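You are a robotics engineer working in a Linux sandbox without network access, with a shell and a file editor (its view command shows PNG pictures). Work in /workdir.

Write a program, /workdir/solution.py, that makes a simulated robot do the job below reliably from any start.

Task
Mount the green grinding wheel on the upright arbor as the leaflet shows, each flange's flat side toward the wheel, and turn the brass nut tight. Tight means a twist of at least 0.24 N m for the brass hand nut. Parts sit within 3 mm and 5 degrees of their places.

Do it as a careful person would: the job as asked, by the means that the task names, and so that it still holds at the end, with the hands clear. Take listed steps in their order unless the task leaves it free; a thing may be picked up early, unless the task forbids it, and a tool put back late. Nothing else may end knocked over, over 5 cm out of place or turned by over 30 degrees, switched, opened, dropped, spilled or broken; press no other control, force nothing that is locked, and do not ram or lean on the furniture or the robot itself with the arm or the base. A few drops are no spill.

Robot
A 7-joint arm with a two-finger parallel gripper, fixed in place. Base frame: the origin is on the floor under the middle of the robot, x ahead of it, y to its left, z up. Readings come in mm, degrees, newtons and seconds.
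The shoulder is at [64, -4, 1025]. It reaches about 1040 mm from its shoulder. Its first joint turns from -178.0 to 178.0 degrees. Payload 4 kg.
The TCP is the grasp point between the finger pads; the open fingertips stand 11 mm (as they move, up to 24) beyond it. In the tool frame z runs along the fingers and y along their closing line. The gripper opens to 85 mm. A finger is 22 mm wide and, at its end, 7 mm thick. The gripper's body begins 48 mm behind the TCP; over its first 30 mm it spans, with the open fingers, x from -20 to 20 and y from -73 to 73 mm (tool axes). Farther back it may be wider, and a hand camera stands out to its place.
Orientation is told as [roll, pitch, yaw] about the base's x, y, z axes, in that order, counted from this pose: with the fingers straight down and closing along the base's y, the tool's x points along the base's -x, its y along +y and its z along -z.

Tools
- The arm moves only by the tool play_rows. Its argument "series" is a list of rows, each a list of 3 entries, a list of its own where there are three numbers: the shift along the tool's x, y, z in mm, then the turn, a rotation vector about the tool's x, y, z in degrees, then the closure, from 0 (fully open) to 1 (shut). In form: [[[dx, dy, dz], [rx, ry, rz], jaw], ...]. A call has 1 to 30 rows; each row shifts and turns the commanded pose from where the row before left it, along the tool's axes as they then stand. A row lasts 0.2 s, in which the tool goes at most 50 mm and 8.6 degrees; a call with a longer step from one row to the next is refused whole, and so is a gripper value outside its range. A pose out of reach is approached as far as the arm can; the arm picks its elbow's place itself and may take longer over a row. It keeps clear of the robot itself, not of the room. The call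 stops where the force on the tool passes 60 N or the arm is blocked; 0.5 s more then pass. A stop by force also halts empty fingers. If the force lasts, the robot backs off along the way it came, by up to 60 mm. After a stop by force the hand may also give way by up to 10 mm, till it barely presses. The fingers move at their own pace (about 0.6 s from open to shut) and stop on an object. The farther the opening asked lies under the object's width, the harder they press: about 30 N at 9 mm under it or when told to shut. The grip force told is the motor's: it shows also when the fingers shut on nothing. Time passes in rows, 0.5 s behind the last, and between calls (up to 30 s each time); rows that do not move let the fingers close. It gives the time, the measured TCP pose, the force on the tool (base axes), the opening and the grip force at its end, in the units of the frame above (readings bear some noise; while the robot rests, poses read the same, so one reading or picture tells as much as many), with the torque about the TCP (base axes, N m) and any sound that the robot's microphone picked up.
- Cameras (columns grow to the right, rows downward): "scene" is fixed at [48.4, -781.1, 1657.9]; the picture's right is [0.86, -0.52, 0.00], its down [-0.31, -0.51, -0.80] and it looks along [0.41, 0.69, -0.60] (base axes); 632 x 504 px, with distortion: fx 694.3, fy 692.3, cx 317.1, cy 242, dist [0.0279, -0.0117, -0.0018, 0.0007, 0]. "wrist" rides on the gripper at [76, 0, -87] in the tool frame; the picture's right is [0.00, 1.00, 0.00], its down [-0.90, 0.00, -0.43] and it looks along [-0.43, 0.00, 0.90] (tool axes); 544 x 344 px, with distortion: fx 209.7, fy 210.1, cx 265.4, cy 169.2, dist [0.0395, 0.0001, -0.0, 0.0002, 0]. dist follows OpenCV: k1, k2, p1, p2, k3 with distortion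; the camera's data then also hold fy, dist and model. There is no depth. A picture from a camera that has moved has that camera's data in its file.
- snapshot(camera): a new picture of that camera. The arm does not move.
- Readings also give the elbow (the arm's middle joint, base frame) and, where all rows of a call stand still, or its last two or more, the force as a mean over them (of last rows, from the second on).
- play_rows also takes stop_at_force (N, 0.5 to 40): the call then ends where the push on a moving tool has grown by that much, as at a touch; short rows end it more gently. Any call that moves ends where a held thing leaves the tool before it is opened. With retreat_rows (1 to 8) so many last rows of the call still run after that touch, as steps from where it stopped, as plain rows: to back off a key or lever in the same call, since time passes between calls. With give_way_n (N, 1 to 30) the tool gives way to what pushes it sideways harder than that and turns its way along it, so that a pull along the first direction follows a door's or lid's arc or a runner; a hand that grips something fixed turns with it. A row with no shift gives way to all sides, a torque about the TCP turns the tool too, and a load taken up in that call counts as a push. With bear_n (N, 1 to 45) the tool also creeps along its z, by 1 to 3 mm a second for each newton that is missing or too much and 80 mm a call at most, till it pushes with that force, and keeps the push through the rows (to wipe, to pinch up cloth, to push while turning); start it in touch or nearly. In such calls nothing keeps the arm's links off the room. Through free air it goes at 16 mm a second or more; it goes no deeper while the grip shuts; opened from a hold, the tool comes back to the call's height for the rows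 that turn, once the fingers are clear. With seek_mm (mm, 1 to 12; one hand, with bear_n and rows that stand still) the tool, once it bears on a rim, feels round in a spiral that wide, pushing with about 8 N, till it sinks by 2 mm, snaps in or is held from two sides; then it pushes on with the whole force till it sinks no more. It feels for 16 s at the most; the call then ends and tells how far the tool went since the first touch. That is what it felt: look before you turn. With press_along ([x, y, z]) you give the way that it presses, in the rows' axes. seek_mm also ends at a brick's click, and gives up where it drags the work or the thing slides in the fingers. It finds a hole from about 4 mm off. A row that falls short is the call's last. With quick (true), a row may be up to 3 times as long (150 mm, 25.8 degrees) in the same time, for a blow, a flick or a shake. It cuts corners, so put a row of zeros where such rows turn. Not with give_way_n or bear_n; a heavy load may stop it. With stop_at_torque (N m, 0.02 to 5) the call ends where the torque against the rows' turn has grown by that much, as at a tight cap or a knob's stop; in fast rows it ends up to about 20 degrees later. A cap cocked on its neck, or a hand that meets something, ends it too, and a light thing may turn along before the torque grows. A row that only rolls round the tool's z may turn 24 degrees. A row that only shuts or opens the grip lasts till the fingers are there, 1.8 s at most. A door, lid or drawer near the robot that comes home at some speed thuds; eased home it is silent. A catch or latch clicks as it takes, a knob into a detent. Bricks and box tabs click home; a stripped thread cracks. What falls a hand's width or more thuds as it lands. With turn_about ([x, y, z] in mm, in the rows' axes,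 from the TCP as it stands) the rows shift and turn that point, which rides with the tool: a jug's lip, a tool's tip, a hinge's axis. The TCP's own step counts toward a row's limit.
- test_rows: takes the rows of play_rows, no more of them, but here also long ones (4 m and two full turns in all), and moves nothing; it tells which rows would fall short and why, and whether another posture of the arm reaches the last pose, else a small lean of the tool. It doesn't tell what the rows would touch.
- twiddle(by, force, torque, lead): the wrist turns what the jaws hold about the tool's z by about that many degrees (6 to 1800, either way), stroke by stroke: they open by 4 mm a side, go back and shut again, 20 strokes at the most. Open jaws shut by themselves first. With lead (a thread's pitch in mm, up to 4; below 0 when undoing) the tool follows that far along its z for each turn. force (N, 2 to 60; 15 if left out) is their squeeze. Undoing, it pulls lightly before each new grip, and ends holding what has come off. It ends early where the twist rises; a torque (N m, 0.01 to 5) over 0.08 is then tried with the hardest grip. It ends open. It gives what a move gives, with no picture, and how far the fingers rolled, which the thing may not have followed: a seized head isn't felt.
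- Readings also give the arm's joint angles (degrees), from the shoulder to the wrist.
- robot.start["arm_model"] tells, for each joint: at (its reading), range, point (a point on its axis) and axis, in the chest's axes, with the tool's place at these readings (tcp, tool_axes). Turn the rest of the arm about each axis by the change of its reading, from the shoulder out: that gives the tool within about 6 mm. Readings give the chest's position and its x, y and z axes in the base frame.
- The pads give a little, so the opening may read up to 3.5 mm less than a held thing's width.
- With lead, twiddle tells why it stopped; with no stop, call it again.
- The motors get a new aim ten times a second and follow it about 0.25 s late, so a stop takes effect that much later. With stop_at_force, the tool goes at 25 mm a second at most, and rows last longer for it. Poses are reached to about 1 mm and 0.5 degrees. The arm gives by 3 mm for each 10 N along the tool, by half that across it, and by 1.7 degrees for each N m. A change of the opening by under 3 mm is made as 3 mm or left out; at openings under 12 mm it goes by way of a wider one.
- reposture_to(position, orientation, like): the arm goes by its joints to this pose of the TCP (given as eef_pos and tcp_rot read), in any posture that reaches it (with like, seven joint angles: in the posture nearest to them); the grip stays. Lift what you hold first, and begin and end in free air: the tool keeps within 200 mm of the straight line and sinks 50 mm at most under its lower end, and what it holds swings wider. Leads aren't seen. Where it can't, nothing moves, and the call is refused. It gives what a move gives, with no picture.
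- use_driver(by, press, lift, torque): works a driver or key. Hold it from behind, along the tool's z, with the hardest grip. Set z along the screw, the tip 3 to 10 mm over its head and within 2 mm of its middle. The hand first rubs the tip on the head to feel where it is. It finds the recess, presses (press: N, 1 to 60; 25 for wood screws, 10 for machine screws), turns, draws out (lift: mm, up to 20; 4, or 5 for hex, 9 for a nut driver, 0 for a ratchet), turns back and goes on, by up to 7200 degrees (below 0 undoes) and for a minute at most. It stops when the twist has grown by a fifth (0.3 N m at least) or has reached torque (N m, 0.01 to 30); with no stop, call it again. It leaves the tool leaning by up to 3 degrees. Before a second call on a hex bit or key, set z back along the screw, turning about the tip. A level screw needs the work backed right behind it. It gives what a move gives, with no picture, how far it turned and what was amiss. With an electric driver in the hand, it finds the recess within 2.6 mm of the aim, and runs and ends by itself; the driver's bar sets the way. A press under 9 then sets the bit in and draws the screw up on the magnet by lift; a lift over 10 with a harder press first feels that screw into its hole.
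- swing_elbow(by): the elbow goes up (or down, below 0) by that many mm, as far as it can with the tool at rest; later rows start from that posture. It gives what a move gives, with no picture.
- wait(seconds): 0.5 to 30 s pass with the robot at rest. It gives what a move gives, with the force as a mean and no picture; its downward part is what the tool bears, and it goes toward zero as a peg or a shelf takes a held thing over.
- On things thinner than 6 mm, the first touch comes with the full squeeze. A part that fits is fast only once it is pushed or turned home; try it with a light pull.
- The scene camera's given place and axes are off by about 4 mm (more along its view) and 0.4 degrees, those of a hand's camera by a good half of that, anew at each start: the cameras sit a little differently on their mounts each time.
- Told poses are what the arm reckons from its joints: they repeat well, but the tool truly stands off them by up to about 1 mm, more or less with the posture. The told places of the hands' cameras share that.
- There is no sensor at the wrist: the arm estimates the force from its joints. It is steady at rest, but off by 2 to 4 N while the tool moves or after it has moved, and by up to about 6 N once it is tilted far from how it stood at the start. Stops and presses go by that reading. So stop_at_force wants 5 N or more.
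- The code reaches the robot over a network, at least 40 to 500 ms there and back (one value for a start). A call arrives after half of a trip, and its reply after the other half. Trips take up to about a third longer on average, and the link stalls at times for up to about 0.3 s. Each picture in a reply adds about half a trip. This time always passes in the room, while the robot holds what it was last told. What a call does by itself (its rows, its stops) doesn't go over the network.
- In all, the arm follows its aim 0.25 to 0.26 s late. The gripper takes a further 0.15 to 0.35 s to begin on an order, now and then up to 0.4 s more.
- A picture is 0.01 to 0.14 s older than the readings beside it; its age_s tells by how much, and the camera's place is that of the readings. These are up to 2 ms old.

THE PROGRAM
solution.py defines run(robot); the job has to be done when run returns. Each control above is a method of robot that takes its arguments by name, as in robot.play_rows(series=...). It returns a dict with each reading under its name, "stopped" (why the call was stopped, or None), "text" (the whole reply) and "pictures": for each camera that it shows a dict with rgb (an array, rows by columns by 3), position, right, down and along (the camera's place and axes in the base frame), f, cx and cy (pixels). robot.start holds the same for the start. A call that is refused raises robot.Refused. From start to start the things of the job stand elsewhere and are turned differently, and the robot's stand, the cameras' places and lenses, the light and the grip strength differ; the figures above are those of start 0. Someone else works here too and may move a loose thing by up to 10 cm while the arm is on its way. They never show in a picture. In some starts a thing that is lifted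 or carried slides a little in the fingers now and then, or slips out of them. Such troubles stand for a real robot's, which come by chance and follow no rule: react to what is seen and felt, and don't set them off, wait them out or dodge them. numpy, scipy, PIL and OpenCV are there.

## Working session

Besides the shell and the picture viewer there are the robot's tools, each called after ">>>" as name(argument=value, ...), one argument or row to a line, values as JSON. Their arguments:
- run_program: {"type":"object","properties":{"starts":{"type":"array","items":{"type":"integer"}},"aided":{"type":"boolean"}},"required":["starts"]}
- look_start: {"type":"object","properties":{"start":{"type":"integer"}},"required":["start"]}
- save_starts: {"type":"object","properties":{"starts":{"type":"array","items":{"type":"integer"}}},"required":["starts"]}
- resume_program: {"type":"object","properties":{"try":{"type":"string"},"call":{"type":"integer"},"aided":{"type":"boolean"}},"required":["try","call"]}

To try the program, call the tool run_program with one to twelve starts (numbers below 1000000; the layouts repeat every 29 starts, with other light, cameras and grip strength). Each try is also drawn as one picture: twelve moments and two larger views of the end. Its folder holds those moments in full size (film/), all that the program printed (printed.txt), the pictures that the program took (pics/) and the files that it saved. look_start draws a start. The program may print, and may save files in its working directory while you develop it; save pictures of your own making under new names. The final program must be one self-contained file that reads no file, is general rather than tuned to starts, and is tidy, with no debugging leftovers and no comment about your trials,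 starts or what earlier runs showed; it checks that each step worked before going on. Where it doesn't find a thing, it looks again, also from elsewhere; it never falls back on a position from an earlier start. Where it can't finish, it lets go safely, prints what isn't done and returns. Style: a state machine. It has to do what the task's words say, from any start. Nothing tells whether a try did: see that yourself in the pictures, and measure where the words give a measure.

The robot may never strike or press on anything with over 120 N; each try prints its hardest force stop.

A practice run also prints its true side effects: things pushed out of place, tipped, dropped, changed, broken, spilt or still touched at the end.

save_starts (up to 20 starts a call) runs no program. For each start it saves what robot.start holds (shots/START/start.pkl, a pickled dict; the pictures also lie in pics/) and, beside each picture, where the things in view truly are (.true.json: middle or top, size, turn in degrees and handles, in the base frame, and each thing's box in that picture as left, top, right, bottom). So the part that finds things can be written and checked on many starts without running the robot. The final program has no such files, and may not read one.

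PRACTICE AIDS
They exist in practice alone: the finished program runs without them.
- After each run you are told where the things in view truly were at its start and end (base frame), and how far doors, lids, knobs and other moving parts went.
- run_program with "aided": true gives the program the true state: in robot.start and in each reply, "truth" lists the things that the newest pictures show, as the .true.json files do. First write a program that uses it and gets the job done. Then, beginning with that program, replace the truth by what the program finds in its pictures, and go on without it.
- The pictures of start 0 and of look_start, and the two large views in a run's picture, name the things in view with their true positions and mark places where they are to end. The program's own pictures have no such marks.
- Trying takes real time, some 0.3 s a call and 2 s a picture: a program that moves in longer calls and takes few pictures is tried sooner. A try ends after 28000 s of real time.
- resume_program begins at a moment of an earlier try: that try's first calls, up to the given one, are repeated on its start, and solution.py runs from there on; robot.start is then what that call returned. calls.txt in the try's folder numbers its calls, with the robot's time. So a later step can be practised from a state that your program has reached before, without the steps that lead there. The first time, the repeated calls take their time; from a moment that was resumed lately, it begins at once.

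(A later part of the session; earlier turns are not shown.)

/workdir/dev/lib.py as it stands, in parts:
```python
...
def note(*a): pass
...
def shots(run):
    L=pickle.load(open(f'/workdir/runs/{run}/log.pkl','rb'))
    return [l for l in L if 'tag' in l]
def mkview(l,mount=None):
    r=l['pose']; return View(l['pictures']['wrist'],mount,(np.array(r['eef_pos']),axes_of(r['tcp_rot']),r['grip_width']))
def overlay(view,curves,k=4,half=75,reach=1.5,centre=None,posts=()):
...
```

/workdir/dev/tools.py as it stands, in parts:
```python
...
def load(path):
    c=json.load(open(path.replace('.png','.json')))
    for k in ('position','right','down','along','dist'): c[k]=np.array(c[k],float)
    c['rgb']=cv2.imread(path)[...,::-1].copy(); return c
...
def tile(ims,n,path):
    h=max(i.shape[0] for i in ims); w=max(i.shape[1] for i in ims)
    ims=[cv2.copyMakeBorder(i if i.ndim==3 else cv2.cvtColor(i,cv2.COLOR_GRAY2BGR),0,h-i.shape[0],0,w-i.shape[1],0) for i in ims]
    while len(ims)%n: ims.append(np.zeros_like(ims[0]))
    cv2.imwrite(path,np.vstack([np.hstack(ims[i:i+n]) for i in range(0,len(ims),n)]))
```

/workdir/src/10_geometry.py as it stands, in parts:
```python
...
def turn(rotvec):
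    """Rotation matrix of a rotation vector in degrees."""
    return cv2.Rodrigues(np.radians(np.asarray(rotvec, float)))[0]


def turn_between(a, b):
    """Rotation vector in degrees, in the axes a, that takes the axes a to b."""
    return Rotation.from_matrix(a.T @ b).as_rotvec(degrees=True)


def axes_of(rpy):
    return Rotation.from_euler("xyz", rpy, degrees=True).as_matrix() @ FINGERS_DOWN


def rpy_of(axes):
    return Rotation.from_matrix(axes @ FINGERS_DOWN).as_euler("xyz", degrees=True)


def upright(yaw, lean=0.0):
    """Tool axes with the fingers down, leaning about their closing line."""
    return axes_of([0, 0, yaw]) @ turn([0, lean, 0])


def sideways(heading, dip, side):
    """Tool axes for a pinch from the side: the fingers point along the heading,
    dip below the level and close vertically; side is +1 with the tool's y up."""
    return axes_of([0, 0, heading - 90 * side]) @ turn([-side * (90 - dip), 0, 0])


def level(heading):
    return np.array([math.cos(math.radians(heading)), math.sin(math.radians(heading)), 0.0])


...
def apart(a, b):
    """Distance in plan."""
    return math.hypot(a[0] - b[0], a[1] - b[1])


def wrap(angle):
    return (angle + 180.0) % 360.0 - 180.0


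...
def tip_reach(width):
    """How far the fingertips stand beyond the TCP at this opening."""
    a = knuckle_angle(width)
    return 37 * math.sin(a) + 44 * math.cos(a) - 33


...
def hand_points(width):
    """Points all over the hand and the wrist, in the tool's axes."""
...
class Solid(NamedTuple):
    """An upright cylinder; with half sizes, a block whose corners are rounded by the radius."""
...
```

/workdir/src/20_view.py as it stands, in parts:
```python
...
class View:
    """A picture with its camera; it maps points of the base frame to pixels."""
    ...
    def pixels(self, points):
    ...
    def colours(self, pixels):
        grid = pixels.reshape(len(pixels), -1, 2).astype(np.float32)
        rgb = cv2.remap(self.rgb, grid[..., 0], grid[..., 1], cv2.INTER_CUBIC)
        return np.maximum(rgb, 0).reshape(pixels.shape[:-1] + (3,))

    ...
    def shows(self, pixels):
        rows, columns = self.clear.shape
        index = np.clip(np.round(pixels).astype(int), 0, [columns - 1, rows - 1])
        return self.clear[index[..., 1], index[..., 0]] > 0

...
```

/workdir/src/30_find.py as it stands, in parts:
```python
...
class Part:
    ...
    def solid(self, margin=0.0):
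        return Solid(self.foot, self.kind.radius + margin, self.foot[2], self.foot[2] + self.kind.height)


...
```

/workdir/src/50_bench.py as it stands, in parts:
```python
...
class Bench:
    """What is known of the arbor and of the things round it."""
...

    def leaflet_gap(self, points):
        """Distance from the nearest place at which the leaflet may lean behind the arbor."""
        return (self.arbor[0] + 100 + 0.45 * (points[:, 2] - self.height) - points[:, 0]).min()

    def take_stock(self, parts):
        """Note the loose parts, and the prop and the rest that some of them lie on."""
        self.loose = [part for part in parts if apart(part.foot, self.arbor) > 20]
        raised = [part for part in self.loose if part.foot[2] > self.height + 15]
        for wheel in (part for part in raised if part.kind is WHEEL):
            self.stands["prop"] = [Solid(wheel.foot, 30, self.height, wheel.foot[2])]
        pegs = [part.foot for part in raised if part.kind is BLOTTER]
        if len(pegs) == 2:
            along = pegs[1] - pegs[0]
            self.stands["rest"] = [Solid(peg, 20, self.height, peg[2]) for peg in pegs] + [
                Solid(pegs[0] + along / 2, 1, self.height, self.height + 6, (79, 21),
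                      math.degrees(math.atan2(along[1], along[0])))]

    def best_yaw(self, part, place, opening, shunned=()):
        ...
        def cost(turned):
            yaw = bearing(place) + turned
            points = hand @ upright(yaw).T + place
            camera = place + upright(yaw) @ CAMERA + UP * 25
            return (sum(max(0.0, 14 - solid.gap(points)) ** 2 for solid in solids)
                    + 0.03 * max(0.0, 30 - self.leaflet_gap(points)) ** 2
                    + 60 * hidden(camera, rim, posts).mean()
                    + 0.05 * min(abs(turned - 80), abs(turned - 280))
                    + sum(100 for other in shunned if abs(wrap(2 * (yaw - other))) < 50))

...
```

View /workdir/pics/plan.png

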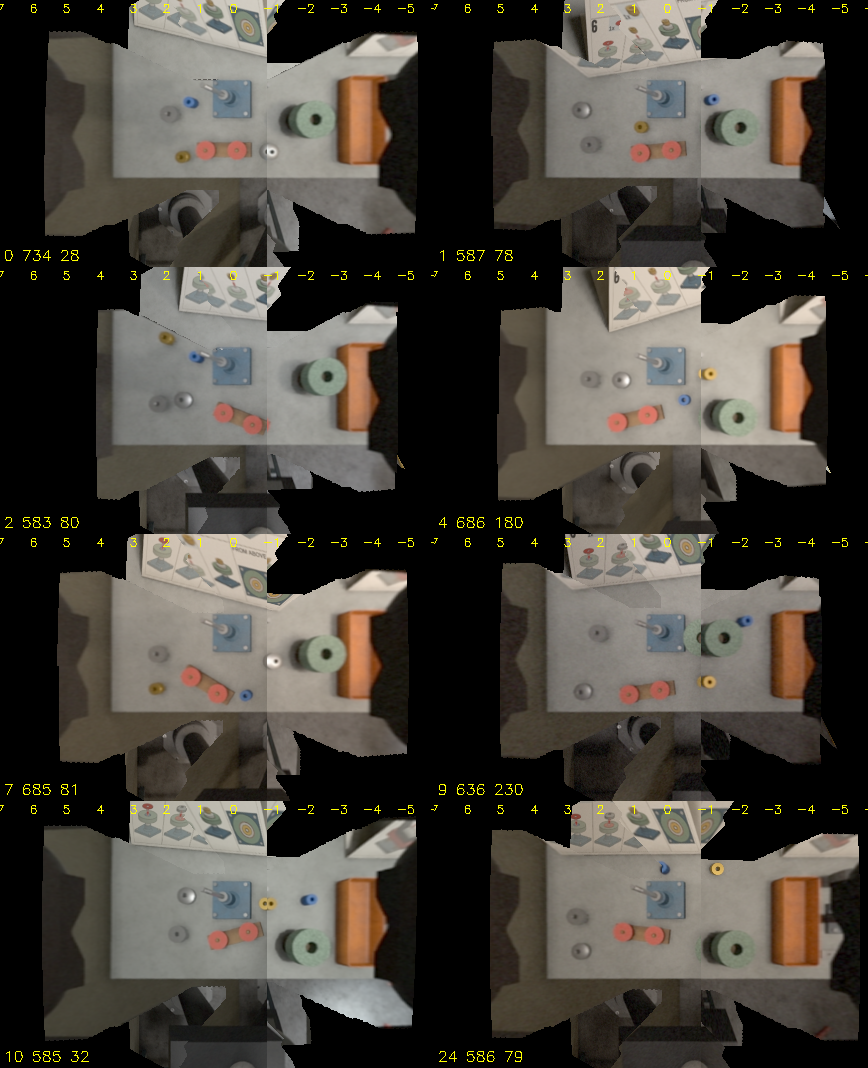

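```bash
cd /workdir; cat > src/40_arm.py <<'E'
# ---------------------------------------------------------------- the arm

SHOULDER_JOINT = np.array([60.0, 0.0, 1025.0])
UPPER_ARM, FOREARM, HAND_LENGTH = 421.0, 314.0, 310.0


def bearing(place):
    """Direction of a place as seen from the shoulder."""
    return math.degrees(math.atan2(place[1] - SHOULDER_JOINT[1], place[0] - SHOULDER_JOINT[0]))


def posture(place, axes):
    """Joint angles with the elbow up for a pose, or None where that is out of easy reach."""
    wrist = place - HAND_LENGTH * axes[:, 2]
    span = np.linalg.norm(wrist - SHOULDER_JOINT)
    if not 275 < span < 725:
        return None
    lift = math.acos((span ** 2 + UPPER_ARM ** 2 - FOREARM ** 2) / (2 * span * UPPER_ARM))
    shoulder = math.degrees(math.acos((wrist - SHOULDER_JOINT)[2] / span) - lift)
    elbow = math.degrees(math.acos((span ** 2 - UPPER_ARM ** 2 - FOREARM ** 2) / (2 * UPPER_ARM * FOREARM)))
    hand = (turn(UP * bearing(wrist)) @ turn([0, shoulder + elbow, 0])).T @ axes
    sign = 1 if hand[0, 2] > 0 else -1
    twist = -math.degrees(math.atan2(sign * hand[1, 2], sign * hand[0, 2]))
    bend = sign * math.degrees(math.acos(np.clip(hand[2, 2], -1, 1)))
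    roll = wrap(180 - math.degrees(math.atan2(sign * hand[2, 1], -sign * hand[2, 0])))
    return [bearing(wrist), shoulder, 0.0, elbow, twist, bend, roll] if abs(bend) < 112 else None


class Arm:
    """The robot's controls in terms of poses in the base frame."""

    def __init__(self, robot):
        self.robot = robot
        self.mount = np.zeros(6)
        self.jaw = 0.0
        self.read(robot.start)

    def read(self, reply, aim=None):
        """Take over the readings of a reply; tells whether the call ran to its end.

        aim holds the commanded axes, along which the next rows count."""
        self.reply = reply
        self.place = np.array(reply["eef_pos"], float)
        self.axes = axes_of(reply["tcp_rot"])
        self.width = reply["grip_width"]
        self.force = np.array(reply["force"], float)
        kept = aim is not None and not reply["stopped"] and np.linalg.norm(turn_between(aim, self.axes)) < 1.2
        self.aim = aim if kept else self.axes
        return not reply["stopped"]

    def look(self):
        picture = self.robot.snapshot(camera="wrist")["pictures"]["wrist"]
        return View(picture, self.mount, (self.place, self.axes, self.width))

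    def rows(self, poses, step=45.0, swing=8.0):
        """The rows that lead through the poses, and the axes that each row ends with."""
        rows, aims, place, axes = [], [], self.place, self.aim
        for next_place, next_axes in poses:
            shift, rotvec = next_place - place, turn_between(axes, next_axes)
            count = max(1, math.ceil(max(np.linalg.norm(shift) / step, np.linalg.norm(rotvec) / swing)))
            for _ in range(count):
                rows.append([(axes.T @ shift / count).tolist(), (rotvec / count).tolist(), self.jaw])
                axes = axes @ turn(rotvec / count)
                aims.append(axes)
            place = next_place
        return rows, aims

    def follow(self, poses, step=45.0, swing=8.0, **options):
        """Go through the poses; tells whether nothing stopped the tool."""
        rows, aims = self.rows(poses, step, swing)
        return all(self.read(self.robot.play_rows(series=rows[k:k + 30], **options), aims[k:k + 30][-1])
                   for k in range(0, len(rows), 30))

    def shift(self, by, step=30.0, **options):
        return self.follow([(self.place + by, self.aim)], step, **options)

    def rise(self, height, step=30.0):
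        return height - self.place[2] < 3 or self.shift(UP * (height - self.place[2]), step)

    def is_at(self, place, axes):
        return np.linalg.norm(self.place - place) < 6 and np.linalg.norm(turn_between(self.axes, axes)) < 2

    def point(self, local):
        return self.place + self.axes @ local

    def steer(self, local, goal):
        """Lower a point that rides with the tool to the goal. The joints stick a little, so the
        sideways error is worked off in steps that all keep on downward."""
        for share in (0.4, 0.4, 0.5, 1.0):
            error = goal - self.point(local)
            if apart(error, (0, 0)) < 0.3:
                error[:2] = 0
            elif apart(error, (0, 0)) < 1:
                error[:2] *= 0.6
            if not self.shift(error * [1, 1, share], 10.0):
                return False
        return True

    def glide(self, place, yaw, lean=0.0, step=45.0):
        """Go to an upright pose, turning the way that stays within the wrist's range."""
        def in_range(angle, where):
            return bearing(where) + (angle - bearing(where)) % 360.0

        first = in_range(math.degrees(math.atan2(-self.axes[0, 1], self.axes[1, 1])), self.place)
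        last = in_range(yaw, place)
        count = int(abs(last - first) // 120) + 1
        poses = [(self.place + (place - self.place) * k / count,
                  upright(first + (last - first) * k / count, lean * k / count))
                 for k in range(1, count + 1)]
        return self.follow(poses, step) and self.is_at(*poses[-1])

    def reposture(self, place, axes):
        """Go to a pose by the joints, into the posture with the elbow up."""
        try:
            return self.read(self.robot.reposture_to(
                position=place.tolist(), orientation=rpy_of(axes).tolist(), like=posture(place, axes)), axes)
        except self.robot.Refused:
            return False

    def set_opening(self, width):
        """The opening that the fingers take with the next move."""
        self.jaw = float(np.clip(1 - width / 85.0, 0, 1))

    def grip(self, width):
        self.set_opening(width)
        self.read(self.robot.play_rows(series=[[[0, 0, 0], [0, 0, 0], self.jaw]] * 2), self.aim)
E
cat > src/55_wheel.py <<'E'
# ---------------------------------------------------------------- the pinch from the side

WHEEL_OPENING = 36.0
PINCH_DEPTH = 17.0
PINCH_OFFSET = WHEEL.radius - PINCH_DEPTH + tip_reach(WHEEL.height)


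def pinch_poses(foot, heading, side):
    """Poses for taking the wheel off its prop: beside it, round its rim, and with the lower
    finger tipping it up until it lies along the pads."""
    def pose(dip, tip, gap):
        rim = foot + 29 * level(heading) + 79 * (math.sin(math.radians(tip)) * UP
                                                 - math.cos(math.radians(tip)) * level(heading))
        axes = sideways(heading, dip, side)
        return (rim + axes[:, 2] * (PINCH_DEPTH - tip_reach(WHEEL_OPENING))
                + side * axes[:, 1] * (WHEEL_OPENING / 2 - gap)), axes

    place, axes = pose(22, 0, 3.8)
    return [(place - 26 * level(heading), axes), (place, axes), pose(14, 8.2, 0)]


def carry_pose(foot, heading, side):
    """The pose in which the hand holds the wheel level, its underside's middle at foot."""
    return foot + UP * WHEEL.height / 2 - PINCH_OFFSET * level(heading), sideways(heading, 0, side)


def carry_path(start, end, first, last, side):
    return [carry_pose(start + (end - start) * share, first + (last - first) * share, side)
            for share in np.linspace(0, 1, 7)]


def plan_pinch(bench, wheel):
    """Choices of (heading for taking, heading for mounting, side), the roomiest first."""
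    hand = hand_points(WHEEL_OPENING)
    solids = [solid for solid in bench.solids(wheel) if solid.top > bench.height + 1]
    round_wheel = [solid for solid in solids if apart(solid.middle, wheel.foot) > 10]
    seat = at(bench.arbor, bench.seat())
    height = bench.height + ARBOR_TIP + 20

    def cost(poses, solids):
        if any(posture(*pose) is None for pose in poses):
            return math.inf
        points = np.vstack([hand @ axes.T + place for place, axes in poses])
        return (sum(max(0.0, 9 - solid.gap(points)) ** 2 for solid in solids)
                + 0.1 * max(0.0, 25 - bench.backdrop_gap(points)) ** 2)

    choices = []
    headings = range(-100, 101, 5)
    for side in (1, -1):
        taking = {h: cost(pinch_poses(wheel.foot, h, side), round_wheel) for h in headings}
        mounting = {h: cost([carry_pose(seat - back * level(h), h, side) for back in (0, 25)], solids)
                    for h in headings}
        choices += [(taking[a] + mounting[b] + 0.02 * (abs(a - b) + abs(b)), a, b, side)
                    for a in headings for b in headings if taking[a] + mounting[b] < math.inf]
    for total, a, b, side in sorted(choices):
        if all(posture(*pose) for pose in carry_path(at(wheel.foot, height), at(seat, height), a, b, side)):
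            note('plan', total, a, b, side)  #D
            yield a, b, side
E
python3 - <<'E'
p='/workdir/src/50_bench.py'; s=open(p).read()
a=s.index('    def leaflet_gap'); b=s.index('    def take_stock')
s=s[:a]+'''    def backdrop_gap(self, points):
        """Distance from where the leaflet may lean behind the arbor or a wall may stand beside it."""
        x, y, z = (points - self.arbor).T
        return min((80 + 0.45 * z - x).min(), (380 - y).min())

'''+s[b:]
s=s.replace('self.leaflet_gap','self.backdrop_gap')
open(p,'w').write(s)
E
cd dev; cat > t_plan.py <<'E'
from lib import *
print(posture(np.array([511.3,348.7,825.6]),upright(240)), posture(np.array([581.3,129.3,900.5]),upright(180)))
ARB=pickle.load(open('arb.pkl','rb'))
def layout(s):
    T={}
    for f in glob.glob(f'/workdir/shots/{s}/pics/*.true.json'):
        for t in json.load(open(f))['things']: T[(t['name'],tuple(t['centre']))]=t
    A=np.array(ARB[s][:2],float); A=np.array([round((A[0]-35)/50)*50+35,round((A[1]-30)/50)*50+30,740.])
    P=[]
    for (n,c),t in T.items():
        k={'wheel flange':LOWER_FLANGE if t['tilt']>90 else UPPER_FLANGE,'paper blotter':BLOTTER,'reducing bush':BUSH,'green grinding wheel':WHEEL,'brass hand nut':NUT}.get(n)
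        if k and c[1]>A[1]-400: P.append(Part(k,at(c,740+k.seats[0]),UP))
    return A,P
if __name__=='__main__':
  for s in range(29):
    if s==26: continue
    A,P=layout(s); b=Bench(A,0,None); b.take_stock(P)
    b.stands['tray']=[Solid(A+[-65,-355,0],5,740,770,(122,47),0)]
    for k in (LOWER_FLANGE,BLOTTER,BUSH):
        p=next((p for p in b.loose if p.kind is k),None)
        if p: b.loose.remove(p)
        b.stack.append(Part(k,at(A,b.seat())))
    w=next(p for p in b.loose if p.kind is WHEEL); t=time.time()
    pl=next(plan_pinch(b,w),None)
    if pl is None: print(s,'none'); continue
    a,c,side=pl; hand=hand_points(36)
    def g(poses,sol):
        pts=np.vstack([hand@R.T+p for p,R in poses]); return round(min(x.gap(pts) for x in sol),1),round(b.backdrop_gap(pts))
    seat=at(A,b.seat())
    print(s,len(P),A[:2],(w.foot-A)[:2],pl,g(pinch_poses(w.foot,a,side),[x for x in b.solids(w) if apart(x.middle,w.foot)>10]),g([carry_pose(seat,c,side)],b.solids(w)[2+3:]),np.round(posture(*pinch_poses(w.foot,a,side)[1]))[4:],np.round(posture(*carry_pose(seat,c,side)))[4:],round(time.time()-t,1))
E
python3 t_plan.py | sed 's/np.float64//g'
```

```text
[37.69171109099888, 47.3166846079153, 0.0, 76.51368662111815, -0.0, 56.16962877096655, 22.308288909001078] [13.930164250228398, 38.00520715143349, 0.0, 79.75015594188258, -0.0, 62.24463690668392, -13.930164250228358]
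0 7 [735.  30.] [ -66. -185.] (5, -50, 1) ((44.1), 189) ((12.3), 38) [ 37. -75.  96.] [-86. -88. 113.] 1.4
1 7 [585.  80.] [ -84. -163.] (35, 35, -1) ((19.2), 195) ((10.0), 123) [-90.  68. 101.] [  68. -102.  -62.] 1.2
2 7 [585.  30.] [ -39. -171.] (30, 30, -1) ((14.0), 153) ((13.2), 126) [ 87. -68. -88.] [  70. -102.  -62.] 1.2
3 7 [635. 180.] [  -3. -194.] (-55, -45, -1) ((14.4), 102) ((12.2), 59) [ 84.  69. 106.] [ 81.  94. 114.] 1.3
4 7 [685. 180.] [-145. -158.] (-45, -45, -1) ((67.1), 219) ((8.6), 59) [89. 68. 86.] [ 85.  93. 120.] 1.2
5 7 [685.  80.] [   7. -139.] (45, 45, -1) ((14.6), 98) ((12.0), 118) [-89.  67.  68.] [ 71. -90. -90.] 1.4
6 7 [585. 130.] [   6. -191.] (-35, -35, -1) ((36.9), 105) ((9.1), 108) [ -58.  -77. -106.] [88. 90. 90.] 1.2
7 7 [685.  80.] [ -65. -213.] (20, 25, -1) ((10.7), 183) ((17.0), 128) [ 64. -70. -85.] [  41. -106.  -76.] 1.2
8 7 [685.  80.] [ -71. -145.] (20, 25, -1) ((9.6), 189) ((17.0), 128) [ 53. -77. -77.] [  41. -106.  -76.] 1.2
9 7 [635. 230.] [ -22. -120.] (-25, -40, -1) ((10.0), 138) ((9.4), 82) [-69. -69. -94.] [ 83.  93. 115.] 1.2
10 7 [585.  30.] [-133. -178.] (-60, -45, -1) ((50.0), 183) ((9.7), 59) [ -84.  -69. -114.] [87. 90. 87.] 1.2
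11 7 [735. 130.] [ -94. -129.] (-35, -35, -1) ((11.6), 205) ((9.4), 108) [-67. -69. -93.] [-78. -86. -73.] 1.4
12 7 [735. 130.] [-158. -150.] (-45, -45, -1) ((20.4), 211) ((12.2), 59) [-82. -69. -94.] [-88. -89. -61.] 1.4
13 7 [635. 130.] [-108. -150.] (-45, -50, -1) ((13.2), 211) ((8.6), 38) [ -84.  -69. -102.] [ 80.  94. 112.] 1.2
14 7 [685.  80.] [  -4. -202.] (-20, -25, -1) ((13.1), 122) ((17.0), 128) [-18. -81. -95.] [-64. -93. -96.] 1.3
15 7 [585.  30.] [ -27. -167.] (40, 40, -1) ((8.8), 135) ((12.3), 121) [-80.  69.  80.] [ 81. -93. -73.] 1.1
16 7 [685. 180.] [-118. -151.] (-60, -45, -1) ((10.7), 156) ((8.4), 59) [ 71.  72. 106.] [ 85.  93. 120.] 1.2
17 7 [685.  80.] [ -87. -202.] (-35, -35, -1) ((11.3), 198) ((12.6), 108) [ -46.  -82. -106.] [-77. -89. -85.] 1.2
18 7 [685. 230.] [ -89. -228.] (-70, 30, -1) ((32.7), 178) ((13.3), 126) [ 65.  78. 115.] [  23. -108.  -83.] 1.3
19 7 [735. 130.] [ -80. -150.] (35, 35, 1) ((25.3), 191) ((7.2), 123) [ 69. -67.  89.] [ 47. -93.  93.] 1.3
20 7 [685. 130.] [   3. -191.] (-15, -5, -1) ((36.6), 117) ((13.8), 135) [-19. -81. -95.] [ -39. -106. -102.] 1.6
21 7 [635. 230.] [ -91. -223.] (-30, -20, 1) ((54.1), 205) ((1.1), 130) [-65. -77.  66.] [-77. -89.  93.] 1.2
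22 7 [635. 180.] [ -92. -164.] (-30, -30, -1) ((17.5), 206) ((9.4), 126) [ -67.  -76. -113.] [-85. -89. -83.] 1.2
23 7 [685.  30.] [  -5. -205.] (-50, -45, -1) ((10.4), 107) ((12.2), 59) [-64. -65. -84.] [-84. -89. -80.] 1.3
24 7 [585.  30.] [-140. -104.] (55, 55, 1) ((33.6), 239) ((1.4), 112) [-62.  70. -94.] [-84.  90. -91.] 1.1
25 7 [635.  30.] [ -69. -211.] (20, 25, -1) ((12.5), 187) ((12.6), 128) [ 76. -69. -85.] [  56. -106.  -68.] 1.2
27 7 [635. 180.] [ -86. -232.] (-35, -35, -1) ((60.8), 197) ((9.4), 108) [ -62.  -79. -114.] [-90. -90. -78.] 1.2
28 7 [635. 180.] [ -97. -153.] (35, 35, -1) ((23.2), 208) ((1.4), 123) [ 67. -76. -66.] [  45. -109.  -72.] 1.2
```

```bash
cd /workdir; ls pics | head -40; cd dev; python3 - <<'E'
from lib import *
ims=[]
for s in (1,7,10,24):
    st=pickle.load(open(f'/workdir/shots/{s}/start.pkl','rb'))
    SS=shots(f'009_start{s}')
    t=next(t for l in SS for t in l['truth'] if t['name']=='arbor leaflet')
    c=np.array(t['centre']); h=t['yaw']+90; n=level(h); side=level(h-90); up=n*math.sin(math.radians(27))+UP*math.cos(math.radians(27))
    u,w=np.meshgrid(np.arange(-220,220,.75),np.arange(160,-160,-.75))
    P=c+u[...,None]*side+w[...,None]*up-n*8
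    best=max([View(st['pictures']['scene'])],key=lambda v:v.shows(v.pixels(P)).sum())
    ims.append(((np.clip(best.colours(best.pixels(P))[...,::-1],0,255)/255)**.7*255).astype(np.uint8))
tile(ims,2,'/workdir/pics/leaf.png')
E
```

```text
bush.png
fl.png
leaf1.png
m.png
m2.png
m3.png
plan.png
sc0.png
sc12.png
sc18.png
sc24.png
sc6.png
wr0.png
wr18.png
wr27.png
wr9.png
```

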